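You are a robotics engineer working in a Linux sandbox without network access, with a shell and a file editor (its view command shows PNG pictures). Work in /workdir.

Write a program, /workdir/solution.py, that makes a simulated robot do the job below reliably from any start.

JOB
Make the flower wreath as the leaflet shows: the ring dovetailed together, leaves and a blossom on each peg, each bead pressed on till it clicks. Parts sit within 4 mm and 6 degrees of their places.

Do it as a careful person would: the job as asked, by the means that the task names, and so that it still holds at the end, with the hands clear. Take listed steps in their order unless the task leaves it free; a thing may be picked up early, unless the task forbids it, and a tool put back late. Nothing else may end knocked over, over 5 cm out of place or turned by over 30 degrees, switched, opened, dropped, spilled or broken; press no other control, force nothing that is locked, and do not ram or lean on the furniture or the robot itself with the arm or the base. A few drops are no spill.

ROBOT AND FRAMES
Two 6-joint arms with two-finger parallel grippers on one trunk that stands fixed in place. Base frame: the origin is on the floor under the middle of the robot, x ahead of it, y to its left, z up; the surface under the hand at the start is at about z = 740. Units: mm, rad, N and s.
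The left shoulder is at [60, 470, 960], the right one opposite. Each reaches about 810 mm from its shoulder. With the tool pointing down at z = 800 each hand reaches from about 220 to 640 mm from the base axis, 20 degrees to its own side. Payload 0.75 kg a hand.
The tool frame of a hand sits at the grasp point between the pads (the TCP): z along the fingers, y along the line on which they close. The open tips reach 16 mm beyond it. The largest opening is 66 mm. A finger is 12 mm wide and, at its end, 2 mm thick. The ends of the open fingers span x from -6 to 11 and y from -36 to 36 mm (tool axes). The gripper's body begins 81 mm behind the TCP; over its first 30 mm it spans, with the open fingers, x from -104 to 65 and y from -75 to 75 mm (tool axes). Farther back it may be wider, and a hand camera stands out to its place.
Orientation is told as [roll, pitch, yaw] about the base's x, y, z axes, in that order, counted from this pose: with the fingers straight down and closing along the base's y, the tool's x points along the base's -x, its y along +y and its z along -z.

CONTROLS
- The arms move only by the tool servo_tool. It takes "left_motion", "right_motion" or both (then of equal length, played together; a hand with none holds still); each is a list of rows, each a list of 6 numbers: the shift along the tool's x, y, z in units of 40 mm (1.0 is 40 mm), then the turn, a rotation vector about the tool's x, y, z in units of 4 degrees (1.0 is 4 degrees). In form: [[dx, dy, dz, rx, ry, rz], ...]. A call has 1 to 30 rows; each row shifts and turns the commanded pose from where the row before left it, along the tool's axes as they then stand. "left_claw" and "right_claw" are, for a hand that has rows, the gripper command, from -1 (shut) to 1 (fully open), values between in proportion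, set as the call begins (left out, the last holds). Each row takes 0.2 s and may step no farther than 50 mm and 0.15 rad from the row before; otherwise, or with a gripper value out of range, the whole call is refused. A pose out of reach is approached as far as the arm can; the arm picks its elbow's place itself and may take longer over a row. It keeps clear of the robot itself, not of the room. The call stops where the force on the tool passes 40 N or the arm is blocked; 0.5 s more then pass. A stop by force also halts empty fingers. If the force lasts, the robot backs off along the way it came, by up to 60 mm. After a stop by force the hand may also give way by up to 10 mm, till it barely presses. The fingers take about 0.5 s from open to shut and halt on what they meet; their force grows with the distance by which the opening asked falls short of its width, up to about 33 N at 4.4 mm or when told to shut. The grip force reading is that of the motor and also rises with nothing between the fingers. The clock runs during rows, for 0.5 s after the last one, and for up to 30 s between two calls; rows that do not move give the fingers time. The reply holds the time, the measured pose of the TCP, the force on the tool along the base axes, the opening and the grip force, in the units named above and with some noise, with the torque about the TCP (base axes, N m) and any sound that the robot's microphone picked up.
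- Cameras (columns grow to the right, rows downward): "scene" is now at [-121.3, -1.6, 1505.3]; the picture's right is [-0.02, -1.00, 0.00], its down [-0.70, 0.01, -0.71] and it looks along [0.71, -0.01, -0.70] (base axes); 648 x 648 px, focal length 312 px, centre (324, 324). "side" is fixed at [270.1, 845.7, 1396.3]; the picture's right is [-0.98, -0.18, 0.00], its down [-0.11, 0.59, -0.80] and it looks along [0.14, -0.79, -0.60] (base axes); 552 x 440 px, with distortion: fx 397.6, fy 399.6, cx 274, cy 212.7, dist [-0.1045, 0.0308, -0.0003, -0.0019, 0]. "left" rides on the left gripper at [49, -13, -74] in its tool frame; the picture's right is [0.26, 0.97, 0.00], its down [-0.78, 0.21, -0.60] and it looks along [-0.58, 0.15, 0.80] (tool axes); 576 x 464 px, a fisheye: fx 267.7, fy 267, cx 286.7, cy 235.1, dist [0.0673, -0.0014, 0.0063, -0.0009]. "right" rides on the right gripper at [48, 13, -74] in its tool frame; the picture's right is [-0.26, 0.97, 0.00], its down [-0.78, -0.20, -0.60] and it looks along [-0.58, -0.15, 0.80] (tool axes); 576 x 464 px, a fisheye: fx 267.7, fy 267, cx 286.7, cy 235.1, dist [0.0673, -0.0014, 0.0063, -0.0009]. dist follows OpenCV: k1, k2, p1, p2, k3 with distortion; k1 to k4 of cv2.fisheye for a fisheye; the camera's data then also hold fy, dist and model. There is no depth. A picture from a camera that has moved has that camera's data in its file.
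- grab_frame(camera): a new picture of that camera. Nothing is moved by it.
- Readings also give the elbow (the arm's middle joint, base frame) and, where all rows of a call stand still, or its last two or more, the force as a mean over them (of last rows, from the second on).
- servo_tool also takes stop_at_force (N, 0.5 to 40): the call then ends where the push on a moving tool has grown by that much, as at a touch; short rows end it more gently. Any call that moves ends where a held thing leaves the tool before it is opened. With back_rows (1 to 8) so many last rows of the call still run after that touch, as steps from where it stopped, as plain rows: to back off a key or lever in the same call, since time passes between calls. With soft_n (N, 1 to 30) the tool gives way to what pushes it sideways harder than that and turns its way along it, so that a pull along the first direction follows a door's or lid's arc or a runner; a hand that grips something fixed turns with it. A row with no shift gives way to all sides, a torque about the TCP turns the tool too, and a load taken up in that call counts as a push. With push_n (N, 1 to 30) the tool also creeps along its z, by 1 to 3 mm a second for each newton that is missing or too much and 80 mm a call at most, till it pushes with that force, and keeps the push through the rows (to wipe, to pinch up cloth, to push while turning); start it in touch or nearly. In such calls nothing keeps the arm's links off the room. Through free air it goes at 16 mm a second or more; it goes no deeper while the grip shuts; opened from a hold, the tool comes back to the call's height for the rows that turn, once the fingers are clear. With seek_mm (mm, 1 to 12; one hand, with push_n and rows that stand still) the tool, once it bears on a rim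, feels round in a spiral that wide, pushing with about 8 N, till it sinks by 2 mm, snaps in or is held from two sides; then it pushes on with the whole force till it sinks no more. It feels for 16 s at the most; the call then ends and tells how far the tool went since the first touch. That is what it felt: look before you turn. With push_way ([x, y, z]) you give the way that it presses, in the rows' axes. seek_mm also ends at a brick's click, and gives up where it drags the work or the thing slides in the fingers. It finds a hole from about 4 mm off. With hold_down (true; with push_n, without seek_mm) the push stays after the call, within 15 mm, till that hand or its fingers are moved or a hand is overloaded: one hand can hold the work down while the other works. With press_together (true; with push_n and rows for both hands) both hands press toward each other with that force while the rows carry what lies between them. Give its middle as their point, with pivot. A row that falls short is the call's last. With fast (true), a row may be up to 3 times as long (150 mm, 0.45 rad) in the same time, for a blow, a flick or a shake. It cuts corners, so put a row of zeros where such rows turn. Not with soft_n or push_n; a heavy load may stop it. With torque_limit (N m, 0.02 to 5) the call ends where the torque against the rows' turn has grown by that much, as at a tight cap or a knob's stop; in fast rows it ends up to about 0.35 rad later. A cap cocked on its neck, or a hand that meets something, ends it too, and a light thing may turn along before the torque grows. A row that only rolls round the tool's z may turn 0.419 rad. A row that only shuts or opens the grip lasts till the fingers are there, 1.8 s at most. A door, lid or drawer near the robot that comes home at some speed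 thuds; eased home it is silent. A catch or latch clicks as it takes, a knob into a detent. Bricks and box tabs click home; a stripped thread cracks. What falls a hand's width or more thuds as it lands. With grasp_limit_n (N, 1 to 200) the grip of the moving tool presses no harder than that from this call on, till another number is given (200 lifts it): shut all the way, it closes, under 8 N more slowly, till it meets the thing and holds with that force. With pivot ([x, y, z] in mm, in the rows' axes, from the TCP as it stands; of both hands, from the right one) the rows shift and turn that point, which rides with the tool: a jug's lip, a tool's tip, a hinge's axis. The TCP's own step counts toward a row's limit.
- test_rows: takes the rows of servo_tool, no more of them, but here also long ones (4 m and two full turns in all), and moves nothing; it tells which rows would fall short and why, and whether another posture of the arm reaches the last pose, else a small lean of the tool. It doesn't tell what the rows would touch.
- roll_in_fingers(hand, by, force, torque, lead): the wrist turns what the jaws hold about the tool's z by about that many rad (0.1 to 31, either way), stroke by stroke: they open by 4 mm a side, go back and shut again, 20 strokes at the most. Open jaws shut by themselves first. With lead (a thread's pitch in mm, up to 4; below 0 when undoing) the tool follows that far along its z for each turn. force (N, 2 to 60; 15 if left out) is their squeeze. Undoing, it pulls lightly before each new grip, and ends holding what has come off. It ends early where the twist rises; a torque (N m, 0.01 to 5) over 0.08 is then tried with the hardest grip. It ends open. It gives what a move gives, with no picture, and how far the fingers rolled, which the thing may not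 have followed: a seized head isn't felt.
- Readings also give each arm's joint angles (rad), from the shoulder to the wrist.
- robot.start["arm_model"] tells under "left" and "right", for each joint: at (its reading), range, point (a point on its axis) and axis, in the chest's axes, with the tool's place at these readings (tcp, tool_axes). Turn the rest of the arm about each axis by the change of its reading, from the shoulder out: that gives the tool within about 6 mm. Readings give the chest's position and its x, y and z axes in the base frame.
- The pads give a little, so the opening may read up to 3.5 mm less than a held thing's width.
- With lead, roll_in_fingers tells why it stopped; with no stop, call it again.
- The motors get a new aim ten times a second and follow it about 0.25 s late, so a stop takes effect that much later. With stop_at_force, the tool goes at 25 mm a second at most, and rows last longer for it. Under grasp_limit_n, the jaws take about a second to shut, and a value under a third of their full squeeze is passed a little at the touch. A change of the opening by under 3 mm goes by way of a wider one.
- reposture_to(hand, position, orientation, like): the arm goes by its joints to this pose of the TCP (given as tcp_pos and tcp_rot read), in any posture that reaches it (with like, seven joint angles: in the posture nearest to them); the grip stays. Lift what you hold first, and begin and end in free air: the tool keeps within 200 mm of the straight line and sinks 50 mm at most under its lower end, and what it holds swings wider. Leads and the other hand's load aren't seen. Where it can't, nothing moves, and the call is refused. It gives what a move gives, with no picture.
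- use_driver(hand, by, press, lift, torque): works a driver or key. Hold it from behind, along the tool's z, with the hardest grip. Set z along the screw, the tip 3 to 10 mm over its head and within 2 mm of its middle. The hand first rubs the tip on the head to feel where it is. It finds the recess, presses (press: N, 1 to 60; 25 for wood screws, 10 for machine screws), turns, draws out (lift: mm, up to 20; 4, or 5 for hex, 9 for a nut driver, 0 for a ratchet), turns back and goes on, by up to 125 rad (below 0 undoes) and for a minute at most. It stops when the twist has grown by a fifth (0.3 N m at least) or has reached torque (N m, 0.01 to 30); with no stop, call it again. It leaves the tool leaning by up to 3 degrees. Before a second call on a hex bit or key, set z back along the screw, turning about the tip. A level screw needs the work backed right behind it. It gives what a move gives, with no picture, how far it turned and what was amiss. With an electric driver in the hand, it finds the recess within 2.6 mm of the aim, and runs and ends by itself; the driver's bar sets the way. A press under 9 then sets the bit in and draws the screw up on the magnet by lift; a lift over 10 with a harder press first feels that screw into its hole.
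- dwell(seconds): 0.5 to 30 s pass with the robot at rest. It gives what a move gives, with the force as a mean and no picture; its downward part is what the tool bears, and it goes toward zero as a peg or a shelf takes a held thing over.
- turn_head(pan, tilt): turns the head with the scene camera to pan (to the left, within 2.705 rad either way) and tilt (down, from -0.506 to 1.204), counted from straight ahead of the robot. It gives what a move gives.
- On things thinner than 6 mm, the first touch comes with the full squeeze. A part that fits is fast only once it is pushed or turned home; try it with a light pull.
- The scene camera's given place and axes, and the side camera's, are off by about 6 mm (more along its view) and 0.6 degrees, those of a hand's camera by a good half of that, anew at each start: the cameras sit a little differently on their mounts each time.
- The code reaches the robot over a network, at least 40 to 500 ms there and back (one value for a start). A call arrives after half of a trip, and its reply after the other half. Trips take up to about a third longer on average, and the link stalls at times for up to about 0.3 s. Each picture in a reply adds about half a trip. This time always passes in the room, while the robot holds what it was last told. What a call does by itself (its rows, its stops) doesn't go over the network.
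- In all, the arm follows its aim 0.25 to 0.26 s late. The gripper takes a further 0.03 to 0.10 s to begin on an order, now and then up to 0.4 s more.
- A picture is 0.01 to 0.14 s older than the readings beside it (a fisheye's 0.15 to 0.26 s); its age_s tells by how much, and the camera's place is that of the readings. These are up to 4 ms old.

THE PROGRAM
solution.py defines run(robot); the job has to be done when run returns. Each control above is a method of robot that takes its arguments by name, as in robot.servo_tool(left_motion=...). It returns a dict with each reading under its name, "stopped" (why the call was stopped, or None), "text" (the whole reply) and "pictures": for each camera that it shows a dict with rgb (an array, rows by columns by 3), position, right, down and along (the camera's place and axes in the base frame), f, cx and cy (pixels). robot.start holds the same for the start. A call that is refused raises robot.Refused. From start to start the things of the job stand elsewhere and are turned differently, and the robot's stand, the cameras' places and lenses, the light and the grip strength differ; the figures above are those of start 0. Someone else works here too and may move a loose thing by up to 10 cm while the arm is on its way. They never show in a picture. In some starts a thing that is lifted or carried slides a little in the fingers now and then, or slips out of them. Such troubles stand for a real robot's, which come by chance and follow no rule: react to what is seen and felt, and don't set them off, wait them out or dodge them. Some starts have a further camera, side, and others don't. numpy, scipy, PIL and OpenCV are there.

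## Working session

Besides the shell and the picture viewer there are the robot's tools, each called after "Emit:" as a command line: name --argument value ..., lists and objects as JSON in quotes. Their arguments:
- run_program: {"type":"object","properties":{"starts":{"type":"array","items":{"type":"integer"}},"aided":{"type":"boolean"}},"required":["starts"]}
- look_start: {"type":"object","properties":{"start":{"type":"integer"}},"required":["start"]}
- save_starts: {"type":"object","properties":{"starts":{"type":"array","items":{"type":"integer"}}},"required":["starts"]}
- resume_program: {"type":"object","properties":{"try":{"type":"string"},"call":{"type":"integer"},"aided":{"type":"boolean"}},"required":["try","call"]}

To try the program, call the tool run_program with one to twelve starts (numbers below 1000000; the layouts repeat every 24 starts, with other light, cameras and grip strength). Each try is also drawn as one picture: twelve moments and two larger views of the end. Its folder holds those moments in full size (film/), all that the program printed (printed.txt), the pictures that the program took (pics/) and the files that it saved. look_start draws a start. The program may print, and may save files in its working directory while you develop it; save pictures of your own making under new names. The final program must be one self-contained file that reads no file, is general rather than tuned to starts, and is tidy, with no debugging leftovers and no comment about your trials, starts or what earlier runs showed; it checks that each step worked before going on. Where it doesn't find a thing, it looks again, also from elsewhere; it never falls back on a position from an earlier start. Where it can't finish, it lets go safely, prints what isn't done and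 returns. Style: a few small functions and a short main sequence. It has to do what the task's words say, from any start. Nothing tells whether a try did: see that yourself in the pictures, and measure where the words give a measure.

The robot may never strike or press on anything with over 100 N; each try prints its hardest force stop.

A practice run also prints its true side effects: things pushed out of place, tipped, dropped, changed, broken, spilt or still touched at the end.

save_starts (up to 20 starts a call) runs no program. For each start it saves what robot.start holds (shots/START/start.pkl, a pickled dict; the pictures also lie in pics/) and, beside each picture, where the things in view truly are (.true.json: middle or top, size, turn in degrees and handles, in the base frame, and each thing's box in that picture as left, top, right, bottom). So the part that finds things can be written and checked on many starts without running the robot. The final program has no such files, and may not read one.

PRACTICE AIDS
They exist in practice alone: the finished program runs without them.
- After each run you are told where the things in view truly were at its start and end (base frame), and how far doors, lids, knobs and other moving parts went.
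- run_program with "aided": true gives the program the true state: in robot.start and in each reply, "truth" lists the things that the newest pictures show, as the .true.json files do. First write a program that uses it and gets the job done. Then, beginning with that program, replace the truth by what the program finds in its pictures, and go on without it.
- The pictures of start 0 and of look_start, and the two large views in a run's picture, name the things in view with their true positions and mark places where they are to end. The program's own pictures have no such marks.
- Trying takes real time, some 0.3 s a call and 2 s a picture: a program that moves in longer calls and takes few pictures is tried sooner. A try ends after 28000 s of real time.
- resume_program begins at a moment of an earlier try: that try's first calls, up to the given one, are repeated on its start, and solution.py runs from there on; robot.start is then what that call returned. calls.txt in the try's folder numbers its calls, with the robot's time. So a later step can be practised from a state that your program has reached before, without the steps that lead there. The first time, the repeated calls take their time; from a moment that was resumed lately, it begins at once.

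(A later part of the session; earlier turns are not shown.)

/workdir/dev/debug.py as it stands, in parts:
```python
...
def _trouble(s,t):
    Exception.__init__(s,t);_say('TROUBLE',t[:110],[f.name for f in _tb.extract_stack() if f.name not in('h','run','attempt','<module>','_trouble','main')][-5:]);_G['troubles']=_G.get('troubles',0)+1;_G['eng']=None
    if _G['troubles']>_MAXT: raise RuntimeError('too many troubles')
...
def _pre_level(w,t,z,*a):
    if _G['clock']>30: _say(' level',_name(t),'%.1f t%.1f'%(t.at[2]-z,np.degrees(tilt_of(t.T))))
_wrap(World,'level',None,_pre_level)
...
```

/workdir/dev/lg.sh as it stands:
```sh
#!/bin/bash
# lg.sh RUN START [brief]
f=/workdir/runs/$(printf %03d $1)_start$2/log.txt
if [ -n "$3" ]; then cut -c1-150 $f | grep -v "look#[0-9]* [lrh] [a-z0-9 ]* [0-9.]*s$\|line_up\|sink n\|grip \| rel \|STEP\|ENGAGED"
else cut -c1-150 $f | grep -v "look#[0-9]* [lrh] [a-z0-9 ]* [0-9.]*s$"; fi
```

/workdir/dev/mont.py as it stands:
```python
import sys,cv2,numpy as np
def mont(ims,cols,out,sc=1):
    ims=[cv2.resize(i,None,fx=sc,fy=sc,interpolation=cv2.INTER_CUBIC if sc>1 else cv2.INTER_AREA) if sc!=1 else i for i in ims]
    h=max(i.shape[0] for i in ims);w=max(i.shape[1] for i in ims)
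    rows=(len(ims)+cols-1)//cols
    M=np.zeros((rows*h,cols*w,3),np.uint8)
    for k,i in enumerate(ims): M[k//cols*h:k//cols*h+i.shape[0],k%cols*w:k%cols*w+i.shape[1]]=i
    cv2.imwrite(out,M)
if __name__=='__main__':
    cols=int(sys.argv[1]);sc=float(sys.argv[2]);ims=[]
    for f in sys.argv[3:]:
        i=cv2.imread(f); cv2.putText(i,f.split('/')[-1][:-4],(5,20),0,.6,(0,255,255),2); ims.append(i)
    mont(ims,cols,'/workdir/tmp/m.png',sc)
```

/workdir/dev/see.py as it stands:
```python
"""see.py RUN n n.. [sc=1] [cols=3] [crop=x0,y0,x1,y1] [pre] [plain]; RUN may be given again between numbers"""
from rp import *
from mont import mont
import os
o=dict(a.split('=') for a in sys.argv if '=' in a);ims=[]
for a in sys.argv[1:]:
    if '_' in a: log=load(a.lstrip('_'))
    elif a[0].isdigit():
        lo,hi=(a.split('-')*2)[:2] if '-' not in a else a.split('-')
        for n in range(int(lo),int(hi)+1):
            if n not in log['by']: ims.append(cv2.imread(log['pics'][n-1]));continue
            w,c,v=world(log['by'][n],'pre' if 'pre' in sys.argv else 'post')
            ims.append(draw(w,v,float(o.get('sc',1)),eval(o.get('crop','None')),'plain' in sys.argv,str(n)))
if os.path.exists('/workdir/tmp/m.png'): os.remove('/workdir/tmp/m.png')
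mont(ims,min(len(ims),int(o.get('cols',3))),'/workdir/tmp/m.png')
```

Emit:
run_program --starts '[0,1,2,7,13,3,4,5,10,19,20,23]' --aided true

```text
start 0: the program ran to its end; ended at 641 s after 310 calls; force stops 0; side effects: wreath arc3 is still touched; picture: runs/019_start0/film.png
truly, at the start (base frame, mm): bow segment middle [606.0, -138.0, 756.0], turned -94.0 degrees; ring segment middle [329.0, -119.0, 758.0], turned -81.0 degrees; leaf spray middle [618.0, -307.0, 762.0], turned -90.0 degrees; felt blossom middle [549.0, -501.0, 763.0], turned -67.0 degrees; ring segment middle [393.0, 422.0, 755.0], turned 101.0 degrees; leaf spray middle [538.0, -307.0, 762.0], turned -90.0 degrees; felt blossom middle [604.0, -421.0, 763.0], turned -44.0 degrees; ring segment middle [537.0, 281.0, 765.0], turned -167.0 degrees; leaf spray middle [458.0, -306.0, 762.0], turned -90.0 degrees; felt blossom middle [498.0, -420.0, 763.0], turned -21.0 degrees; ring segment middle [477.0, -112.0, 758.0], turned -59.0 degrees; leaf spray middle [378.0, -306.0, 762.0], turned -90.0 degrees; felt blossom middle [447.0, -500.0, 763.0], turned 2.0 degrees; ring segment middle [392.0, 114.0, 765.0], turned 50.0 degrees; leaf spray middle [400.0, 266.0, 762.0], turned 0.0 degrees; felt blossom middle [392.0, -420.0, 763.0], turned 25.0 degrees
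truly, at the end (base frame, mm): bow segment middle [545.0, -88.0, 756.0], turned -88.0 degrees; ring segment middle [328.0, -119.0, 758.0], turned -81.0 degrees; leaf spray middle [618.0, -307.0, 762.0], turned -90.0 degrees; felt blossom middle [549.0, -501.0, 763.0], turned -67.0 degrees; ring segment middle [393.0, 422.0, 755.0], turned 101.0 degrees; leaf spray middle [538.0, -307.0, 762.0], turned -90.0 degrees; felt blossom middle [604.0, -421.0, 763.0], turned -44.0 degrees; ring segment middle [399.0, -9.0, 771.0], turned 31.0 degrees; leaf spray middle [458.0, -306.0, 762.0], turned -90.0 degrees; felt blossom middle [498.0, -420.0, 763.0], turned -21.0 degrees; ring segment middle [490.0, -9.0, 758.0], turned -29.0 degrees; leaf spray middle [378.0, -306.0, 762.0], turned -90.0 degrees; felt blossom middle [447.0, -500.0, 763.0], turned 2.0 degrees; ring segment middle [392.0, 114.0, 765.0], turned 50.0 degrees; leaf spray middle [400.0, 266.0, 762.0], turned 0.0 degrees; felt blossom middle [392.0, -419.0, 763.0], turned 25.0 degrees

start 1: the program ran to its end; ended at 640 s after 402 calls; force stops 0; side effects: wreath arc2 is still touched; picture: runs/019_start1/film.png
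truly, at the start (base frame, mm): bow segment middle [478.0, 39.0, 756.0], turned -76.0 degrees; ring segment middle [494.0, 188.0, 763.0], turned 102.0 degrees; leaf spray middle [598.0, -174.0, 762.0], turned -92.0 degrees; felt blossom middle [522.0, -365.0, 763.0], turned -69.0 degrees; ring segment middle [511.0, 553.0, 755.0], turned -177.0 degrees; leaf spray middle [518.0, -171.0, 762.0], turned -92.0 degrees; felt blossom middle [580.0, -287.0, 763.0], turned -46.0 degrees; ring segment middle [400.0, 543.0, 762.0], turned 85.0 degrees; leaf spray middle [439.0, -167.0, 762.0], turned -92.0 degrees; felt blossom middle [474.0, -282.0, 763.0], turned -23.0 degrees; ring segment middle [581.0, 86.0, 758.0], turned -86.0 degrees; leaf spray middle [359.0, -164.0, 762.0], turned -92.0 degrees; felt blossom middle [420.0, -360.0, 763.0], turned 0.0 degrees; ring segment middle [351.0, 197.0, 764.0], turned -96.0 degrees; leaf spray middle [400.0, 416.0, 762.0], turned 0.0 degrees; felt blossom middle [368.0, -278.0, 763.0], turned 23.0 degrees
truly, at the end (base frame, mm): bow segment middle [516.0, 117.0, 756.0], turned -50.0 degrees; ring segment middle [362.0, 4.0, 758.0], turned 129.0 degrees; leaf spray middle [598.0, -174.0, 762.0], turned -92.0 degrees; felt blossom middle [522.0, -365.0, 763.0], turned -69.0 degrees; ring segment middle [352.0, 84.0, 768.0], turned 70.0 degrees; leaf spray middle [518.0, -171.0, 762.0], turned -92.0 degrees; felt blossom middle [580.0, -287.0, 763.0], turned -46.0 degrees; ring segment middle [446.0, -32.0, 758.0], turned -171.0 degrees; leaf spray middle [439.0, -167.0, 762.0], turned -92.0 degrees; felt blossom middle [474.0, -282.0, 763.0], turned -23.0 degrees; ring segment middle [520.0, 23.0, 758.0], turned -113.0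 degrees; leaf spray middle [359.0, -164.0, 762.0], turned -92.0 degrees; felt blossom middle [420.0, -360.0, 763.0], turned 0.0 degrees; ring segment middle [424.0, 143.0, 758.0], turned 12.0 degrees; leaf spray middle [400.0, 416.0, 762.0], turned 0.0 degrees; felt blossom middle [368.0, -278.0, 763.0], turned 23.0 degrees

start 2: the program ran to its end; ended at 641 s after 383 calls; force stops 0; side effects: wreath arc4 is still touched; wreath arc4 does not stay where it was left; picture: runs/019_start2/film.png
truly, at the start (base frame, mm): bow segment middle [551.0, 63.0, 756.0], turned -8.0 degrees; ring segment middle [445.0, 146.0, 758.0], turned -91.0 degrees; leaf spray middle [598.0, -116.0, 762.0], turned -92.0 degrees; felt blossom middle [522.0, -307.0, 763.0], turned -69.0 degrees; ring segment middle [426.0, 251.0, 764.0], turned -5.0 degrees; leaf spray middle [518.0, -113.0, 762.0], turned -92.0 degrees; felt blossom middle [580.0, -229.0, 763.0], turned -46.0 degrees; ring segment middle [581.0, 178.0, 758.0], turned -174.0 degrees; leaf spray middle [438.0, -110.0, 762.0], turned -92.0 degrees; felt blossom middle [474.0, -224.0, 763.0], turned -23.0 degrees; ring segment middle [334.0, 74.0, 758.0], turned -90.0 degrees; leaf spray middle [358.0, -106.0, 762.0], turned -92.0 degrees; felt blossom middle [420.0, -302.0, 763.0], turned 0.0 degrees; ring segment middle [471.0, 610.0, 755.0], turned -168.0 degrees; leaf spray middle [400.0, 466.0, 762.0], turned 0.0 degrees; felt blossom middle [368.0, -220.0, 763.0], turned 23.0 degrees
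truly, at the end (base frame, mm): bow segment middle [559.0, 101.0, 756.0], turned -88.0 degrees; ring segment middle [504.0, 178.0, 758.0], turned -28.0 degrees; leaf spray middle [598.0, -116.0, 762.0], turned -92.0 degrees; felt blossom middle [522.0, -307.0, 763.0], turned -69.0 degrees; ring segment middle [504.0, 453.0, 765.0], turned 30.0 degrees; leaf spray middle [518.0, -113.0, 762.0], turned -92.0 degrees; felt blossom middle [580.0, -229.0, 763.0], turned -46.0 degrees; ring segment middle [503.0, 367.0, 765.0], turned 60.0 degrees; leaf spray middle [438.0, -110.0, 762.0], turned -92.0 degrees; felt blossom middle [474.0, -224.0, 763.0], turned -23.0 degrees; ring segment middle [507.0, 22.0, 769.0], turned -148.0 degrees; leaf spray middle [358.0, -106.0, 762.0], turned -92.0 degrees; felt blossom middle [420.0, -302.0, 763.0], turned 0.0 degrees; ring segment middle [471.0, 610.0, 755.0], turned -168.0 degrees; leaf spray middle [400.0, 466.0, 762.0], turned 0.0 degrees; felt blossom middle [368.0, -220.0, 763.0], turned 23.0 degrees

start 7: the program ran to its end; ended at 641 s after 327 calls; force stops 0; side effects: wreath arc3 is still touched; picture: runs/019_start7/film.png
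truly, at the start (base frame, mm): bow segment middle [503.0, -95.0, 756.0], turned 162.0 degrees; ring segment middle [687.0, 279.0, 755.0], turned 83.0 degrees; leaf spray middle [617.0, -315.0, 762.0], turned -91.0 degrees; felt blossom middle [547.0, -508.0, 763.0], turned -68.0 degrees; ring segment middle [561.0, 100.0, 765.0], turned -66.0 degrees; leaf spray middle [537.0, -314.0, 762.0], turned -91.0 degrees; felt blossom middle [602.0, -428.0, 763.0], turned -45.0 degrees; ring segment middle [556.0, 214.0, 765.0], turned -172.0 degrees; leaf spray middle [457.0, -313.0, 762.0], turned -91.0 degrees; felt blossom middle [496.0, -426.0, 763.0], turned -22.0 degrees; ring segment middle [368.0, -21.0, 758.0], turned -93.0 degrees; leaf spray middle [377.0, -312.0, 762.0], turned -91.0 degrees; felt blossom middle [445.0, -506.0, 763.0], turned 1.0 degrees; ring segment middle [357.0, 124.0, 765.0], turned 95.0 degrees; leaf spray middle [400.0, 266.0, 762.0], turned 0.0 degrees; felt blossom middle [390.0, -425.0, 763.0], turned 24.0 degrees
truly, at the end (base frame, mm): bow segment middle [535.0, -137.0, 756.0], turned -120.0 degrees; ring segment middle [531.0, -42.0, 758.0], turned -61.0 degrees; leaf spray middle [617.0, -315.0, 762.0], turned -91.0 degrees; felt blossom middle [547.0, -508.0, 763.0], turned -68.0 degrees; ring segment middle [561.0, 100.0, 765.0], turned -66.0 degrees; leaf spray middle [537.0, -314.0, 762.0], turned -91.0 degrees; felt blossom middle [602.0, -428.0, 763.0], turned -45.0 degrees; ring segment middle [386.0, -35.0, 767.0], turned 55.0 degrees; leaf spray middle [457.0, -313.0, 762.0], turned -91.0 degrees; felt blossom middle [496.0, -426.0, 763.0], turned -22.0 degrees; ring segment middle [448.0, -175.0, 758.0], turned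 179.0 degrees; leaf spray middle [377.0, -312.0, 762.0], turned -91.0 degrees; felt blossom middle [445.0, -506.0, 763.0], turned 1.0 degrees; ring segment middle [373.0, -126.0, 758.0], turned 116.0 degrees; leaf spray middle [400.0, 266.0, 762.0], turned 0.0 degrees; felt blossom middle [390.0, -425.0, 763.0], turned 24.0 degrees

start 13: the program ran to its end; ended at 157 s after 45 calls; force stops 0; side effects: none; picture: runs/019_start13/film.png
truly, at the start (base frame, mm): bow segment middle [550.0, -76.0, 756.0], turned -17.0 degrees; ring segment middle [565.0, 198.0, 765.0], turned 0.0 degrees; leaf spray middle [604.0, -213.0, 762.0], turned -90.0 degrees; felt blossom middle [537.0, -407.0, 763.0], turned -67.0 degrees; ring segment middle [389.0, 43.0, 758.0], turned 122.0 degrees; leaf spray middle [524.0, -213.0, 762.0], turned -90.0 degrees; felt blossom middle [591.0, -326.0, 763.0], turned -44.0 degrees; ring segment middle [642.0, 347.0, 765.0], turned -89.0 degrees; leaf spray middle [445.0, -214.0, 762.0], turned -90.0 degrees; felt blossom middle [486.0, -327.0, 763.0], turned -21.0 degrees; ring segment middle [544.0, 354.0, 765.0], turned 92.0 degrees; leaf spray middle [365.0, -214.0, 762.0], turned -90.0 degrees; felt blossom middle [436.0, -407.0, 763.0], turned 2.0 degrees; ring segment middle [409.0, 278.0, 765.0], turned 0.0 degrees; leaf spray middle [400.0, 366.0, 762.0], turned 0.0 degrees; felt blossom middle [379.0, -327.0, 763.0], turned 25.0 degrees
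truly, at the end (base frame, mm): bow segment middle [550.0, -76.0, 756.0], turned -17.0 degrees; ring segment middle [565.0, 198.0, 765.0], turned 0.0 degrees; leaf spray middle [604.0, -213.0, 762.0], turned -90.0 degrees; felt blossom middle [537.0, -407.0, 763.0], turned -67.0 degrees; ring segment middle [389.0, 43.0, 758.0], turned 122.0 degrees; leaf spray middle [524.0, -213.0, 762.0], turned -90.0 degrees; felt blossom middle [591.0, -326.0, 763.0], turned -44.0 degrees; ring segment middle [642.0, 347.0, 765.0], turned -89.0 degrees; leaf spray middle [445.0, -214.0, 762.0], turned -90.0 degrees; felt blossom middle [486.0, -327.0, 763.0], turned -21.0 degrees; ring segment middle [544.0, 354.0, 765.0], turned 92.0 degrees; leaf spray middle [365.0, -214.0, 762.0], turned -90.0 degrees; felt blossom middle [436.0, -407.0, 763.0], turned 2.0 degrees; ring segment middle [409.0, 278.0, 765.0], turned 0.0 degrees; leaf spray middle [400.0, 366.0, 762.0], turned 0.0 degrees; felt blossom middle [379.0, -327.0, 763.0], turned 25.0 degrees

start 3: the program ran to its end; ended at 641 s after 373 calls; force stops 0; side effects: wreath arc4 is still touched; picture: runs/019_start3/film.png
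truly, at the start (base frame, mm): bow segment middle [457.0, -40.0, 756.0], turned -3.0 degrees; ring segment middle [565.0, 16.0, 758.0], turned -93.0 degrees; leaf spray middle [583.0, -235.0, 762.0], turned -90.0 degrees; felt blossom middle [517.0, -430.0, 763.0], turned -67.0 degrees; ring segment middle [595.0, 174.0, 765.0], turned -22.0 degrees; leaf spray middle [503.0, -235.0, 762.0], turned -90.0 degrees; felt blossom middle [571.0, -349.0, 763.0], turned -44.0 degrees; ring segment middle [634.0, 480.0, 761.0], turned 7.0 degrees; leaf spray middle [424.0, -236.0, 762.0], turned -90.0 degrees; felt blossom middle [465.0, -349.0, 763.0], turned -21.0 degrees; ring segment middle [427.0, 176.0, 765.0], turned -143.0 degrees; leaf spray middle [344.0, -237.0, 762.0], turned -90.0 degrees; felt blossom middle [415.0, -429.0, 763.0], turned 2.0 degrees; ring segment middle [409.0, 278.0, 765.0], turned 0.0 degrees; leaf spray middle [400.0, 366.0, 762.0], turned 0.0 degrees; felt blossom middle [358.0, -350.0, 763.0], turned 25.0 degrees
truly, at the end (base frame, mm): bow segment middle [529.0, 63.0, 756.0], turned -41.0 degrees; ring segment middle [547.0, 320.0, 765.0], turned 30.0 degrees; leaf spray middle [583.0, -235.0, 762.0], turned -90.0 degrees; felt blossom middle [517.0, -430.0, 763.0], turned -67.0 degrees; ring segment middle [595.0, 174.0, 765.0], turned -22.0 degrees; leaf spray middle [503.0, -235.0, 762.0], turned -90.0 degrees; felt blossom middle [571.0, -349.0, 763.0], turned -44.0 degrees; ring segment middle [634.0, 480.0, 761.0], turned 7.0 degrees; leaf spray middle [424.0, -236.0, 762.0], turned -90.0 degrees; felt blossom middle [465.0, -349.0, 763.0], turned -21.0 degrees; ring segment middle [433.0, 69.0, 771.0], turned 20.0 degrees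; leaf spray middle [344.0, -237.0, 762.0], turned -90.0 degrees; felt blossom middle [415.0, -429.0, 763.0], turned 2.0 degrees; ring segment middle [409.0, 278.0, 765.0], turned 0.0 degrees; leaf spray middle [400.0, 366.0, 762.0], turned 0.0 degrees; felt blossom middle [358.0, -350.0, 763.0], turned 25.0 degrees

start 4: the program ran to its end; ended at 641 s after 402 calls; force stops 0; side effects: wreath bead1 is still touched; wreath bead4 is still touched; picture: runs/019_start4/film.png
truly, at the start (base frame, mm): bow segment middle [559.0, -52.0, 756.0], turned -106.0 degrees; ring segment middle [418.0, -113.0, 758.0], turned -37.0 degrees; leaf spray middle [553.0, -258.0, 762.0], turned -90.0 degrees; felt blossom middle [486.0, -453.0, 763.0], turned -67.0 degrees; ring segment middle [515.0, 228.0, 765.0], turned 0.0 degrees; leaf spray middle [473.0, -259.0, 762.0], turned -90.0 degrees; felt blossom middle [540.0, -372.0, 763.0], turned -44.0 degrees; ring segment middle [633.0, 322.0, 762.0], turned -157.0 degrees; leaf spray middle [393.0, -259.0, 762.0], turned -90.0 degrees; felt blossom middle [434.0, -372.0, 763.0], turned -21.0 degrees; ring segment middle [339.0, 482.0, 755.0], turned -107.0 degrees; leaf spray middle [313.0, -260.0, 762.0], turned -90.0 degrees; felt blossom middle [384.0, -453.0, 763.0], turned 2.0 degrees; ring segment middle [421.0, 44.0, 758.0], turned 92.0 degrees; leaf spray middle [350.0, 316.0, 762.0], turned 0.0 degrees; felt blossom middle [328.0, -373.0, 763.0], turned 25.0 degrees
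truly, at the end (base frame, mm): bow segment middle [490.0, -25.0, 756.0], turned -87.0 degrees; ring segment middle [418.0, -114.0, 758.0], turned -37.0 degrees; leaf spray middle [553.0, -258.0, 762.0], turned -90.0 degrees; felt blossom middle [486.0, -453.0, 763.0], turned -67.0 degrees; ring segment middle [434.0, 53.0, 758.0], turned -29.0 degrees; leaf spray middle [473.0, -259.0, 762.0], turned -90.0 degrees; felt blossom middle [540.0, -372.0, 763.0], turned -44.0 degrees; ring segment middle [633.0, 322.0, 762.0], turned -157.0 degrees; leaf spray middle [393.0, -259.0, 762.0], turned -90.0 degrees; felt blossom middle [434.0, -372.0, 763.0], turned -21.0 degrees; ring segment middle [339.0, 482.0, 755.0], turned -107.0 degrees; leaf spray middle [313.0, -260.0, 762.0], turned -90.0 degrees; felt blossom middle [384.0, -453.0, 763.0], turned 2.0 degrees; ring segment middle [377.0, 165.0, 765.0], turned -30.0 degrees; leaf spray middle [434.0, 58.0, 755.0], turned 150.0 degrees; felt blossom middle [434.0, 57.0, 760.0], turned -172.0 degrees

start 5: the program ran to its end; ended at 644 s after 240 calls; force stops 0; side effects: none; picture: runs/019_start5/film.png
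truly, at the start (base frame, mm): bow segment middle [527.0, 49.0, 756.0], turned 26.0 degrees; ring segment middle [551.0, 256.0, 765.0], turned -89.0 degrees; leaf spray middle [593.0, -181.0, 762.0], turned -86.0 degrees; felt blossom middle [537.0, -380.0, 763.0], turned -63.0 degrees; ring segment middle [552.0, 561.0, 755.0], turned -172.0 degrees; leaf spray middle [513.0, -186.0, 762.0], turned -86.0 degrees; felt blossom middle [587.0, -296.0, 763.0], turned -40.0 degrees; ring segment middle [559.0, 382.0, 765.0], turned -179.0 degrees; leaf spray middle [434.0, -191.0, 762.0], turned -86.0 degrees; felt blossom middle [481.0, -302.0, 763.0], turned -17.0 degrees; ring segment middle [418.0, 195.0, 763.0], turned 9.0 degrees; leaf spray middle [354.0, -196.0, 762.0], turned -86.0 degrees; felt blossom middle [436.0, -385.0, 763.0], turned 6.0 degrees; ring segment middle [690.0, 380.0, 755.0], turned 115.0 degrees; leaf spray middle [400.0, 416.0, 762.0], turned 0.0 degrees; felt blossom middle [375.0, -309.0, 763.0], turned 29.0 degrees
truly, at the end (base frame, mm): bow segment middle [528.0, 48.0, 756.0], turned 26.0 degrees; ring segment middle [551.0, 256.0, 765.0], turned -89.0 degrees; leaf spray middle [593.0, -181.0, 762.0], turned -86.0 degrees; felt blossom middle [537.0, -380.0, 763.0], turned -63.0 degrees; ring segment middle [552.0, 561.0, 755.0], turned -172.0 degrees; leaf spray middle [513.0, -186.0, 762.0], turned -86.0 degrees; felt blossom middle [587.0, -296.0, 763.0], turned -40.0 degrees; ring segment middle [559.0, 382.0, 765.0], turned -179.0 degrees; leaf spray middle [434.0, -191.0, 762.0], turned -86.0 degrees; felt blossom middle [481.0, -302.0, 763.0], turned -17.0 degrees; ring segment middle [418.0, 195.0, 763.0], turned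 10.0 degrees; leaf spray middle [354.0, -196.0, 762.0], turned -86.0 degrees; felt blossom middle [436.0, -385.0, 763.0], turned 6.0 degrees; ring segment middle [690.0, 380.0, 755.0], turned 115.0 degrees; leaf spray middle [400.0, 416.0, 762.0], turned 0.0 degrees; felt blossom middle [375.0, -309.0, 763.0], turned 29.0 degrees

start 10: the program ran to its end; ended at 644 s after 295 calls; force stops 0; side effects: wreath arc4 is still touched; picture: runs/019_start10/film.png
truly, at the start (base frame, mm): bow segment middle [468.0, -12.0, 756.0], turned -43.0 degrees; ring segment middle [616.0, 152.0, 764.0], turned -79.0 degrees; leaf spray middle [617.0, -213.0, 762.0], turned -91.0 degrees; felt blossom middle [545.0, -406.0, 763.0], turned -68.0 degrees; ring segment middle [565.0, 278.0, 765.0], turned 0.0 degrees; leaf spray middle [537.0, -211.0, 762.0], turned -91.0 degrees; felt blossom middle [601.0, -326.0, 763.0], turned -45.0 degrees; ring segment middle [565.0, 358.0, 765.0], turned 0.0 degrees; leaf spray middle [457.0, -210.0, 762.0], turned -91.0 degrees; felt blossom middle [495.0, -324.0, 763.0], turned -22.0 degrees; ring segment middle [498.0, 138.0, 762.0], turned 162.0 degrees; leaf spray middle [377.0, -209.0, 762.0], turned -91.0 degrees; felt blossom middle [443.0, -403.0, 763.0], turned 1.0 degrees; ring segment middle [370.0, 241.0, 765.0], turned 90.0 degrees; leaf spray middle [400.0, 366.0, 762.0], turned 0.0 degrees; felt blossom middle [389.0, -322.0, 763.0], turned 24.0 degrees
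truly, at the end (base frame, mm): bow segment middle [497.0, -81.0, 756.0], turned -150.0 degrees; ring segment middle [616.0, 152.0, 764.0], turned -78.0 degrees; leaf spray middle [617.0, -213.0, 762.0], turned -91.0 degrees; felt blossom middle [545.0, -406.0, 763.0], turned -68.0 degrees; ring segment middle [565.0, 278.0, 765.0], turned 0.0 degrees; leaf spray middle [537.0, -211.0, 762.0], turned -91.0 degrees; felt blossom middle [601.0, -326.0, 763.0], turned -45.0 degrees; ring segment middle [565.0, 358.0, 765.0], turned 0.0 degrees; leaf spray middle [457.0, -210.0, 762.0], turned -91.0 degrees; felt blossom middle [495.0, -324.0, 763.0], turned -22.0 degrees; ring segment middle [419.0, -76.0, 816.0], turned 154.0 degrees; leaf spray middle [377.0, -209.0, 762.0], turned -91.0 degrees; felt blossom middle [443.0, -403.0, 763.0], turned 1.0 degrees; ring segment middle [370.0, 241.0, 765.0], turned 90.0 degrees; leaf spray middle [400.0, 366.0, 762.0], turned 0.0 degrees; felt blossom middle [389.0, -322.0, 763.0], turned 24.0 degrees

start 19: the program ran to its end; ended at 132 s after 48 calls; force stops 0; side effects: none; picture: runs/019_start19/film.png
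truly, at the start (base frame, mm): bow segment middle [444.0, -27.0, 756.0], turned 5.0 degrees; ring segment middle [725.0, 324.0, 761.0], turned 94.0 degrees; leaf spray middle [635.0, -288.0, 762.0], turned -89.0 degrees; felt blossom middle [569.0, -483.0, 763.0], turned -66.0 degrees; ring segment middle [634.0, 184.0, 765.0], turned 11.0 degrees; leaf spray middle [555.0, -289.0, 762.0], turned -89.0 degrees; felt blossom middle [623.0, -402.0, 763.0], turned -43.0 degrees; ring segment middle [615.0, 308.0, 765.0], turned 0.0 degrees; leaf spray middle [475.0, -290.0, 762.0], turned -89.0 degrees; felt blossom middle [517.0, -403.0, 763.0], turned -20.0 degrees; ring segment middle [590.0, 77.0, 762.0], turned -147.0 degrees; leaf spray middle [395.0, -291.0, 762.0], turned -89.0 degrees; felt blossom middle [468.0, -484.0, 763.0], turned 3.0 degrees; ring segment middle [450.0, 219.0, 765.0], turned 175.0 degrees; leaf spray middle [450.0, 316.0, 762.0], turned 0.0 degrees; felt blossom middle [411.0, -405.0, 763.0], turned 26.0 degrees
truly, at the end (base frame, mm): bow segment middle [444.0, -27.0, 756.0], turned 5.0 degrees; ring segment middle [725.0, 324.0, 761.0], turned 94.0 degrees; leaf spray middle [635.0, -288.0, 762.0], turned -89.0 degrees; felt blossom middle [569.0, -483.0, 763.0], turned -66.0 degrees; ring segment middle [634.0, 184.0, 765.0], turned 11.0 degrees; leaf spray middle [555.0, -289.0, 762.0], turned -89.0 degrees; felt blossom middle [623.0, -402.0, 763.0], turned -43.0 degrees; ring segment middle [615.0, 308.0, 765.0], turned 0.0 degrees; leaf spray middle [475.0, -290.0, 762.0], turned -89.0 degrees; felt blossom middle [517.0, -403.0, 763.0], turned -20.0 degrees; ring segment middle [590.0, 77.0, 762.0], turned -147.0 degrees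; leaf spray middle [395.0, -291.0, 762.0], turned -89.0 degrees; felt blossom middle [468.0, -484.0, 763.0], turned 3.0 degrees; ring segment middle [450.0, 219.0, 765.0], turned 175.0 degrees; leaf spray middle [450.0, 316.0, 762.0], turned 0.0 degrees; felt blossom middle [411.0, -405.0, 763.0], turned 26.0 degrees

start 20: the program ran to its end; ended at 379 s after 110 calls; force stops 0; side effects: none; picture: runs/019_start20/film.png
truly, at the start (base frame, mm): bow segment middle [597.0, -40.0, 756.0], turned 179.0 degrees; ring segment middle [627.0, 488.0, 760.0], turned 3.0 degrees; leaf spray middle [586.0, -223.0, 762.0], turned -87.0 degrees; felt blossom middle [528.0, -420.0, 763.0], turned -64.0 degrees; ring segment middle [687.0, 297.0, 755.0], turned -82.0 degrees; leaf spray middle [506.0, -227.0, 762.0], turned -87.0 degrees; felt blossom middle [578.0, -337.0, 763.0], turned -41.0 degrees; ring segment middle [437.0, 526.0, 755.0], turned -76.0 degrees; leaf spray middle [426.0, -231.0, 762.0], turned -87.0 degrees; felt blossom middle [472.0, -342.0, 763.0], turned -18.0 degrees; ring segment middle [464.0, 4.0, 758.0], turned 127.0 degrees; leaf spray middle [346.0, -236.0, 762.0], turned -87.0 degrees; felt blossom middle [426.0, -425.0, 763.0], turned 5.0 degrees; ring segment middle [320.0, 132.0, 763.0], turned 80.0 degrees; leaf spray middle [400.0, 366.0, 762.0], turned 0.0 degrees; felt blossom middle [366.0, -348.0, 763.0], turned 28.0 degrees
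truly, at the end (base frame, mm): bow segment middle [597.0, -40.0, 756.0], turned 179.0 degrees; ring segment middle [627.0, 488.0, 760.0], turned 3.0 degrees; leaf spray middle [586.0, -223.0, 762.0], turned -87.0 degrees; felt blossom middle [528.0, -420.0, 763.0], turned -64.0 degrees; ring segment middle [687.0, 297.0, 755.0], turned -82.0 degrees; leaf spray middle [506.0, -227.0, 762.0], turned -87.0 degrees; felt blossom middle [578.0, -337.0, 763.0], turned -41.0 degrees; ring segment middle [437.0, 526.0, 755.0], turned -76.0 degrees; leaf spray middle [426.0, -231.0, 762.0], turned -87.0 degrees; felt blossom middle [472.0, -342.0, 763.0], turned -18.0 degrees; ring segment middle [464.0, 4.0, 758.0], turned 127.0 degrees; leaf spray middle [346.0, -236.0, 762.0], turned -87.0 degrees; felt blossom middle [426.0, -425.0, 763.0], turned 5.0 degrees; ring segment middle [320.0, 132.0, 763.0], turned 80.0 degrees; leaf spray middle [400.0, 366.0, 762.0], turned 0.0 degrees; felt blossom middle [366.0, -348.0, 763.0], turned 28.0 degrees

start 23: the program ran to its end; ended at 641 s after 316 calls; force stops 1, the hardest at 43 N; side effects: wreath bead2 is still touched; picture: runs/019_start23/film.png
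truly, at the start (base frame, mm): bow segment middle [562.0, -156.0, 756.0], turned -116.0 degrees; ring segment middle [433.0, -43.0, 758.0], turned 58.0 degrees; leaf spray middle [594.0, -305.0, 762.0], turned -87.0 degrees; felt blossom middle [535.0, -502.0, 763.0], turned -64.0 degrees; ring segment middle [427.0, 426.0, 755.0], turned -60.0 degrees; leaf spray middle [514.0, -309.0, 762.0], turned -87.0 degrees; felt blossom middle [586.0, -419.0, 763.0], turned -41.0 degrees; ring segment middle [609.0, 203.0, 765.0], turned 70.0 degrees; leaf spray middle [434.0, -313.0, 762.0], turned -87.0 degrees; felt blossom middle [480.0, -424.0, 763.0], turned -18.0 degrees; ring segment middle [420.0, 149.0, 765.0], turned 141.0 degrees; leaf spray middle [354.0, -316.0, 762.0], turned -87.0 degrees; felt blossom middle [433.0, -506.0, 763.0], turned 5.0 degrees; ring segment middle [607.0, 51.0, 764.0], turned 171.0 degrees; leaf spray middle [400.0, 266.0, 762.0], turned 0.0 degrees; felt blossom middle [374.0, -429.0, 763.0], turned 28.0 degrees
truly, at the end (base frame, mm): bow segment middle [529.0, -126.0, 756.0], turned -119.0 degrees; ring segment middle [592.0, -183.0, 758.0], turned 30.0 degrees; leaf spray middle [594.0, -305.0, 762.0], turned -87.0 degrees; felt blossom middle [535.0, -502.0, 763.0], turned -64.0 degrees; ring segment middle [427.0, 426.0, 755.0], turned -60.0 degrees; leaf spray middle [514.0, -309.0, 762.0], turned -87.0 degrees; felt blossom middle [586.0, -419.0, 763.0], turned -41.0 degrees; ring segment middle [609.0, 203.0, 765.0], turned 70.0 degrees; leaf spray middle [434.0, -313.0, 762.0], turned -87.0 degrees; felt blossom middle [480.0, -424.0, 763.0], turned -18.0 degrees; ring segment middle [420.0, 149.0, 765.0], turned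 141.0 degrees; leaf spray middle [354.0, -317.0, 762.0], turned -87.0 degrees; felt blossom middle [433.0, -506.0, 763.0], turned 5.0 degrees; ring segment middle [455.0, 8.0, 762.0], turned -89.0 degrees; leaf spray middle [460.0, 11.0, 759.0], turned 91.0 degrees; felt blossom middle [458.0, 12.0, 764.0], turned 55.0 degrees
```

```bash
cd /workdir; for s in 13 19 20 5; do echo "== $s"; dev/lg.sh 19 $s b | cut -c1-130 | head -24; done; for s in 0 1 2 7 3 4 10 23; do echo "== $s"; grep -i "gather\| ring \|^ *[0-9]* END" runs/019_start$s/log.txt | cut -c1-70 | tr '\n' ';'; echo; done
```

```text
== 13
  10 survey (484.0 0.0 740.0 y-5.0 t0.0)
  16 fingers True [0.6 -1.8 0.8|0.1 0.1 0.0]
  87 fingers True [-0.8 3.9 1.4|-0.2 0.0 0.0]
 139 GATHER {'bead'}
 156 gathered, lacking set()
 156  level le0 0.7 t0.4
 156  level le1 0.5 t0.3
 156  level le2 0.0 t0.5
 156  level bl0 0.4 t0.5
 156  level pu0 0.4 t0.1
 156  level le3 0.5 t1.0
 156  level pi0 -0.2 t0.8
 156  level bl1 0.1 t0.7
 156  level pu1 -0.2 t1.0
 156  level le4 0.1 t0.7
 156 ring (512.7 61.0 743.0 y40.0 t0.0) 1 errors [array([ 0.3,  0.4,  0.8, -0.8,  2.8, -0.9]), array([ 0.8, -0.2,  0. , -2.3,  1.2
n(_Robot(robot))
         ~~~~^^^^^^^^^^^^^^^
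  File "solution.py", line 1772, in run
    attempt(advance, world, *steps[0], bow)
    ~~~~~~~^^^^^^^^^^^^^^^^^^^^^^^^^^^^^^^^
  File "solution.py", line 1691, in attempt
    recover(world) if turn else action(world, *arguments)
                                ~~~~~~^^^^^^^^^^^^^^^^^^^
== 19
   8 survey (536.0 -28.0 740.0 y0.0 t0.0)
  13 fingers True [-0.4 -0.7 -0.2|0.1 0.0 0.2]
  59 fingers True [0.2 -2.7 -0.2|-0.0 0.1 -0.1]
 113 GATHER {'bead'}
 132 gathered, lacking set()
 132  level le0 1.2 t0.3
 132  level le1 0.1 t0.2
 132  level bl0 -0.1 t0.4
 132  level le2 -0.1 t0.8
 132  level pu0 0.4 t0.2
 132  level le3 -0.1 t0.7
 132  level pi0 -0.3 t0.9
 132  level pu1 -0.3 t0.9
 132  level bl1 0.2 t0.6
 132  level le4 0.8 t0.5
 132 ring (589.6 -34.5 743.0 y0.0 t0.0) 3 errors [array([ 0. , -0.9, -0.1, -1.7, -1.5,  1.2]), array([-0.2, -0.7,  0.3, -1. , -0.3
n(_Robot(robot))
         ~~~~^^^^^^^^^^^^^^^
  File "solution.py", line 1772, in run
    attempt(advance, world, *steps[0], bow)
    ~~~~~~~^^^^^^^^^^^^^^^^^^^^^^^^^^^^^^^^
  File "solution.py", line 1691, in attempt
    recover(world) if turn else action(world, *arguments)
                                ~~~~~~^^^^^^^^^^^^^^^^^^^
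== 20
   9 survey (496.0 8.0 740.0 y0.0 t0.0)
  16 fingers True [1.2 -1.9 -0.2|0.2 -0.1 0.3]
  85 fingers True [3.4 -4.6 2.5|0.1 0.2 0.3]
 121 GATHER {'segment', 'bead'}
 378 gathered, lacking {'bead'}
 378  level bl0 1.3 t0.1
 378  level pi0 0.4 t0.4
 378  level pu0 0.3 t0.3
 378  level le0 0.0 t0.3
 378  level le1 -0.1 t0.2
 378  level le2 -0.1 t0.1
 378  level pu1 0.0 t0.2
 378  level le3 0.0 t0.3
 378  level bl1 0.2 t0.3
 378  level le4 0.7 t0.3
 378 ring (524.2 51.4 743.0 y30.0 t0.0) 2 errors [array([-1.3,  1. ,  0.1,  3.7,  0.7, -1.4]), array([-0.4, -0.3, -0.5,  0.8,  1.6
n(_Robot(robot))
         ~~~~^^^^^^^^^^^^^^^
  File "solution.py", line 1772, in run
    attempt(advance, world, *steps[0], bow)
    ~~~~~~~^^^^^^^^^^^^^^^^^^^^^^^^^^^^^^^^
  File "solution.py", line 1691, in attempt
    recover(world) if turn else action(world, *arguments)
                                ~~~~~~^^^^^^^^^^^^^^^^^^^
== 5
   8 survey (500.0 52.0 740.0 y0.0 t0.0)
  14 fingers True [3.0 0.6 -2.7|-0.1 0.0 0.0]
  87 fingers True [0.5 0.8 -0.6|-0.2 -0.4 1.2]
 118 GATHER {'segment', 'bead'}
 140 gathered, lacking set()
 140  level bl0 0.6 t0.3
 140  level pi0 0.2 t0.2
 140  level pu0 0.0 t0.3
 140  level pu1 -0.0 t0.2
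 140  level le0 0.2 t0.2
 140  level le1 0.1 t0.3
 140  level le2 0.2 t0.5
 140  level le3 0.1 t0.3
 140  level bl1 0.0 t0.3
 140  level le4 -0.9 t0.5
 140 ring (517.7 112.6 743.0 y40.0 t0.0) 2 errors [array([ 0.2, -0.1,  0.1, -0.4,  1.1, -9.6]), array([ 0.4,  0. ,  0.5, -0.8, -0.
 140 PICK call 50 bo0 left cost 4.0 w42 (527.4 43.1 744.0 y115.8 t0.5) lean 30 at [ -6.9 -35.6   4.2] to (517.7 112.6 743.0 y40.0 
 154 TROUBLE the grasp of the bow failed ['_run_module_as_main', '_run_code', 'advance', 'pick', 'grasp']
 158 PICK call 62 bo0 left cost 4.0 w42 (527.3 42.8 743.9 y115.6 t0.4) lean 30 at [ -6.9 -35.6   4.2] to (517.7 112.6 743.0 y40.0 
 168 TROUBLE the grasp of the bow failed ['_run_module_as_main', '_run_code', 'advance', 'pick', 'grasp']
 173 PICK call 74 bo0 left cost 4.1 w42 (527.7 42.6 743.8 y115.5 t0.3) lean 30 at [ -6.9 -35.6   4.2] to (517.7 112.6 743.0 y40.0 
 185 TROUBLE the grasp of the bow failed ['_run_module_as_main', '_run_code', 'advance', 'pick', 'grasp']
 189 PICK call 88 bo0 left cost 4.1 w42 (527.7 42.5 744.1 y115.4 t0.1) lean 30 at [ -6.9 -35.6   4.2] to (517.7 112.6 743.0 y40.0 
 201 TROUBLE the grasp of the bow failed ['_run_module_as_main', '_run_code', 'advance', 'pick', 'grasp']
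== 0
 113 GATHER {'bead'}; 308 gathered, lacking {'bead'}; 308 ring (540.4 -79.3 743.0 y0.0 t0.0) 3 errors [array([-0.4, -0.3,  ; 641 END calls 310 pics 74 cpu 28;
== 1
 118 GATHER {'bead'}; 131 gathered, lacking set(); 131 ring (515.2 110.9 743.0 y40.0 t0.0) 2 errors [array([ 0.3,  0.4, ; 640 END calls 402 pics 85 cpu 28;
== 2
 124 GATHER {'segment', 'bead'}; 147 gathered, lacking set(); 147 ring (545.3 104.0 743.0 y0.0 t0.0) 2 errors [array([ 1.1, -0.3,  ; 641 END calls 383 pics 82 cpu 32;
== 7
 120 GATHER {'segment', 'bead'}; 208 gathered, lacking set(); 208 ring (521.2 -129.3 743.0 y-30.0 t0.0) 2 errors [array([ 0.5, -0.4; 641 END calls 327 pics 76 cpu 28;
== 3
 108 GATHER {'bead'}; 206 gathered, lacking set(); 206 ring (508.8 73.1 743.0 y50.0 t0.0) 1 errors [array([ 1.1, -0.6,  ; 641 END calls 373 pics 91 cpu 25;
== 4
 110 GATHER {'leaf', 'bead'}; 138 gathered, lacking set(); 138 ring (484.5 -33.0 743.0 y0.0 t0.0) 2 errors [array([ 1. ,  0.3,  ; 477 GATHER {'bead'}; 480 gathered, lacking set(); 641 END calls 402 pics 77 cpu 31;
== 10
 120 GATHER {'bead'}; 362 gathered, lacking {'bead'}; 362 ring (496.1 -75.6 743.0 y-60.0 t0.0) 3 errors [array([ 0.2, -0.2,; 644 END calls 295 pics 69 cpu 24;
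== 23
 125 GATHER {'bead'}; 142 gathered, lacking set(); 142 ring (528.1 -126.9 743.0 y-30.0 t0.0) 2 errors [array([ 0.3, -0.4; 409 GATHER {'blue'}; 412 gathered, lacking set(); 433 GATHER {'blue'}; 435 gathered, lacking set(); 641 END calls 316 pics 65 cpu 25;
```

```bash
cd /workdir && tail -8 runs/019_start13/log.txt; sed -i "s/not in('h','run','attempt','<module>','_trouble','main')/not in('h','run','attempt','<module>','_trouble','main','_run_module_as_main','_run_code')/; s/if _G\['clock'\]>30: _say(' level'/if _G.get('planned'): _say(' level'/" dev/debug.py; cat > dev/lg.sh <<'E'
#!/bin/bash
# lg.sh RUN START [b|-] [t0] [t1]
f=/workdir/runs/$(printf %03d $1)_start$2/log.txt
g() { sed "s/'_run_module_as_main', //;s/'_run_code', //" $f | awk -v a=${1:-0} -v b=${2:-99999} '($1+0>=a && $1+0<=b) || $1+0==0' | cut -c1-150; }
if [ "$3" = b ]; then g $4 $5 | grep -v "look#[0-9]* [lrh] [a-z0-9 ]* [0-9.]*s$\|line_up\|sink n\|grip \| rel \|STEP\|ENGAGED\| level \|fingers True\|  press \|unsettle"
else g $4 $5 | grep -v "look#[0-9]* [lrh] [a-z0-9 ]* [0-9.]*s$"; fi
E
dev/lg.sh 19 4 - 330 700; echo; dev/lg.sh 19 5 - 141 170
```

```text
  File "solution.py", line 1725, in advance
    thing = choose(world, things, [goal] + [T for j, T in open_places(world, kind, bow).items() if j != k], blockers)
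  File "solution.py", line 1283, in choose
    costs[:, 0] += [norm(thing.at[:2] - world.middle) / 200 + thing.failures ** 2 - 6 * (thing in blockers) - 1000
                    for thing in things]
numpy._core._exceptions._UFuncOutputCastingError: Cannot cast ufunc 'add' output from dtype('float64') to dtype('int64') with casting rule 'same_kind'

 156 END calls 45 pics 15 cpu 13
 330  sink n 2 off 0.77 -1.1
 331  grip 0.0 -> 50.0
 349  line_up n 3 off 0.46 -0.4
 350  sink n 1 off 0.76 -0.5
 350    rel [0.3 0.9 10.7|-0.1 0.3 0.1] j3 0.99
 350  ENGAGED
 355  line_up n 4 off 1.00 2.4
 359  sink n 3 off 2.27 2.4
 360  grip 61.0 -> 61.4
 363   unsettle bo0 2
 363  level bl0 0.4 t0.1
 363 PUT bl0 (437.8 52.2 757.2 y-151.8 t0.0) 1[3.2 2.0 0.5|0.2 0.0 5.8]
 363 PICK call 192 bl0 left cost 1.5 w50 (437.8 52.2 757.2 y-151.8 t0.0) lean -11 at [-2.5 -0.9 -0.8] to (440.0 55.3 757.0 y-157.6 t0.0)
 385  line_up n 2 off 0.83 0.6
 387  sink n 1 off 1.09 0.5
 388  grip 0.0 -> 50.2
 392   unsettle le3 2
 396  line_up n 2 off 0.64 1.2
 398  sink n 1 off 0.25 0.7
 398    rel [0.3 0.2 12.3|0.3 0.1 0.1] j3 1.22
 398  ENGAGED
 401  line_up n 3 off 0.92 1.4
 404  sink n 2 off 1.84 0.0
 405  grip 61.2 -> 61.1
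 408  level bl0 0.5 t0.2
 408 PUT bl0 (440.7 52.2 757.2 y-154.0 t0.0) 1[0.2 0.3 0.5|0.1 -0.0 0.8]
 408 STEP bead 1
 412   unsettle se2 10
 412  bead be0 True (359.1 263.5 757.0 y0.0 t0.0) -0.25
 412 PICK call 225 be0 left cost 1.1 w16 (359.1 263.5 757.0 y0.0 t0.0) lean 21 at [ 0.   0.  -1.6] to (441.2 50.7 770.0 y-119.5 t0.0)
 417  bead be0 True (359.3 263.7 757.0 y0.0 t0.0) -0.25 -0.26
 419  bead be0 True (359.2 264.3 757.0 y0.0 t0.0) -0.25 -0.26 -0.28
 423  line_up n 2 off 1.60 1.9
 424  sink n 1 off 0.71 0.6
 426  grip 0.0 -> 15.8
 436  line_up n 1 off 0.46 0.9
 437  sink n 1 off 0.65 0.4
 437    rel [0.3 -0.5 5.3|0.0 0.5 0.1] j3 1.36
 437  ENGAGED
 439 TEXT heard: snap
 439  sink n 1 off 1.24 1.1
 439 PRESS call 243 (441.6 54.6 771.1 y-118.8 t0.0)
 441   press [-0.4  0.2 -0.7] [0.  0.1 0.1] F [0.5, 1.7, 6.4] w 15.8
 442   press [-0.6  0.3 -0.9] [0.1 0.1 0.2] F [1.5, -1.1, 10.2] w 15.8
 444   press [-0.9  0.5 -0.9] [ 0.2 -0.   0.5] F [3.4, -3.7, 13.4] w 15.8
 445   press [-0.7  0.7 -1.1] [0.2 0.1 0.3] F [6.5, -8.6, 14.7] w 15.8
 447   press [-1.   0.9 -1.1] [0.4 0.1 0.3] F [5.3, -6.7, 19.2] w 15.8
 448   press [-1.5  1.4 -1.5] [0.3 0.  0.4] F [6.4, -6.8, 22.8] w 15.8
 450   press [-1.8  1.7 -1.5] [ 0.5 -0.1  0.5] F [5.8, -6.8, 23.3] w 15.8
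 451   press [-2.4  1.9 -1.6] [ 0.6 -0.2  0.6] F [5.2, -7.0, 23.8] w 15.8
 453   press [-3.1  2.4 -2.5] [ 0.6 -0.3  0.4] F [9.0, -13.1, 25.2] w 15.8
 454   press [-3.8  3.1 -2.9] [ 0.9 -0.4  0.4] F [8.5, -10.4, 24.7] w 15.8
 456   press [-4.9  3.9 -4.2] [ 0.9 -0.5  0.5] F [8.2, -11.3, 28.5] w 15.8
 457   press [-4.7  4.6 -3.3] [ 1.1 -0.6  0.6] F [1.0, 1.2, 0.5] w 15.8
 457   unsettle bl0 2
 457 PRESSED False (436.0 58.2 767.0 y-118.8 t1.5)
 459  grip 26.8 -> 27.1
 462  bead be0 True (436.4 58.5 770.3 y0.0 t0.0) -0.25
 462 PUT be0 (436.4 58.5 770.3 y0.0 t0.0) 1[-0.4 -0.4 0.5|-0.3 -0.6 -2.0]
 474  bead be1 False (472.0 324.5 756.8 y0.1 t0.4)
 474  look#57 l be2 be3 be4 se4 tr0 MISS be1 0.1s
 474 TROUBLE the bead does not show where it was ['advance', 'expect', 'miss']
 477 GATHER {'bead'}
 480  bead be4 True (546.7 282.8 757.0 y0.0 t0.0)
 480 NEW be4(546.7 282.8 757.0 y0.0 t0.0)
 480 gathered, lacking set()
 483  bead be4 True (546.8 283.3 757.0 y0.0 t0.0) -0.29
 483 PICK call 270 be4 left cost 7.2 w16 (546.8 283.3 757.0 y0.0 t0.0) lean 11 at [ 0.  0. -2.] to (436.1 59.5 770.0 y2.1 t0.0)
 488  bead be4 True (546.9 283.3 757.0 y0.0 t0.0) -0.29 -0.29
 490  bead be4 True (546.8 283.2 757.0 y0.0 t0.0) -0.29 -0.29 -0.29
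 494  line_up n 2 off 0.39 2.2
 496  sink n 1 off 0.80 0.1
 497  grip 0.0 -> 15.1
 502   unsettle be4 10
 504   unsettle be4 10
 514  line_up n 9 off 0.19 2.9
 517  sink n 2 off 3.05 9.2
 517    rel [-0.5 -0.0 15.2|-1.2 -1.5 -0.8] j3 1.29
 519    rel [-0.0 -0.3 17.1|-1.5 -2.2 -2.0] j3 1.29
 530  line_up n 9 off 0.40 2.8
 533  sink n 2 off 2.19 8.4
 533    rel [0.5 -1.4 15.1|-1.7 -0.8 0.2] j3 1.28
 534    rel [1.0 -1.0 17.3|-1.5 -1.1 -0.7] j3 1.28
 545  line_up n 9 off 0.75 4.3
 548  sink n 2 off 4.15 10.1
 548    rel [0.2 -0.7 16.2|-1.9 -2.0 -1.4] j3 1.29
 552    rel [-3.0 1.9 18.7|-1.3 -1.6 -2.3] j3 1.31
 563  line_up n 9 off 0.35 4.5
 566  sink n 2 off 3.59 10.5
 566    rel [0.2 0.5 17.4|-2.3 -1.5 0.6] j3 1.29
 570    rel [-2.8 3.5 20.9|-1.6 -1.3 0.9] j3 1.30
 582  line_up n 9 off 0.52 6.2
 585  sink n 2 off 5.62 10.8
 585    rel [-1.4 0.1 18.1|-2.8 -1.5 -0.2] j3 1.29
 589    rel [-4.3 1.2 22.3|-2.4 -1.5 -0.1] j3 1.30
 601  line_up n 9 off 0.48 6.9
 604  sink n 2 off 5.93 11.7
 604  look#74 l bl0 bo0 le3 ma0 se1 se2 tr0 MISS be4 0.3s
 604    rel [0.5 -1.0 17.5|-3.1 -1.4 -0.1] j3 1.28
 609    rel [-1.0 1.0 19.4|-2.6 -1.1 -0.0] j3 1.29
 620  line_up n 9 off 0.94 7.2
 622  sink n 2 off 3.25 12.2
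 622    rel [-0.3 2.5 19.2|-2.9 -1.4 -0.4] j3 1.30
 627   unsettle bl0 2
 627    rel [-1.9 5.2 21.1|-1.9 -1.3 -1.0] j3 1.32
 639  line_up n 9 off 1.33 6.7
timeError: time cap

 641 END calls 402 pics 77 cpu 31

 149  line_up n 1 off 0.30 2.1
 154  sink n 3 off 3.44 6.2
 154 TROUBLE the grasp of the bow failed ['advance', 'pick', 'grasp']
 158 PICK call 62 bo0 left cost 4.0 w42 (527.3 42.8 743.9 y115.6 t0.4) lean 30 at [ -6.9 -35.6   4.2] to (517.7 112.6 743.0 y40.0 t0.0)
 164  line_up n 1 off 0.86 2.3
 168  sink n 3 off 3.40 6.5
 168 TROUBLE the grasp of the bow failed ['advance', 'pick', 'grasp']
timeError: time cap
```

```bash
cd /workdir; grep -n "look#" runs/019_start5/log.txt | sed -n '7p;16,19p' | cut -c1-80; dev/lg.sh 19 5 b 200 700 | head -12; python3 dev/see.py 19_5 8 19 20 cols=3
```

```text
10:  87  look#8 l be0 bo0 le4 ma0 se0 se1 se2 tr0 tr1 1.1s
34: 147  look#18 l bo0 le2 ma0 0.1s
39: 160  look#19 l be2 bo0 le2 ma0 tr1 0.2s
40: 162  look#20 l bo0 ma0 0.1s
45: 174  look#21 l be2 bo0 le2 ma0 tr1 0.2s
 201 TROUBLE the grasp of the bow failed ['advance', 'pick', 'grasp']
 205 GATHER {'bow'}
 409 gathered, lacking {'bow'}
 409 GATHER {'bow'}
 606 gathered, lacking {'bow'}
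 606 GATHER {'bow'}
timeError: time cap

 644 END calls 240 pics 72 cpu 52
```

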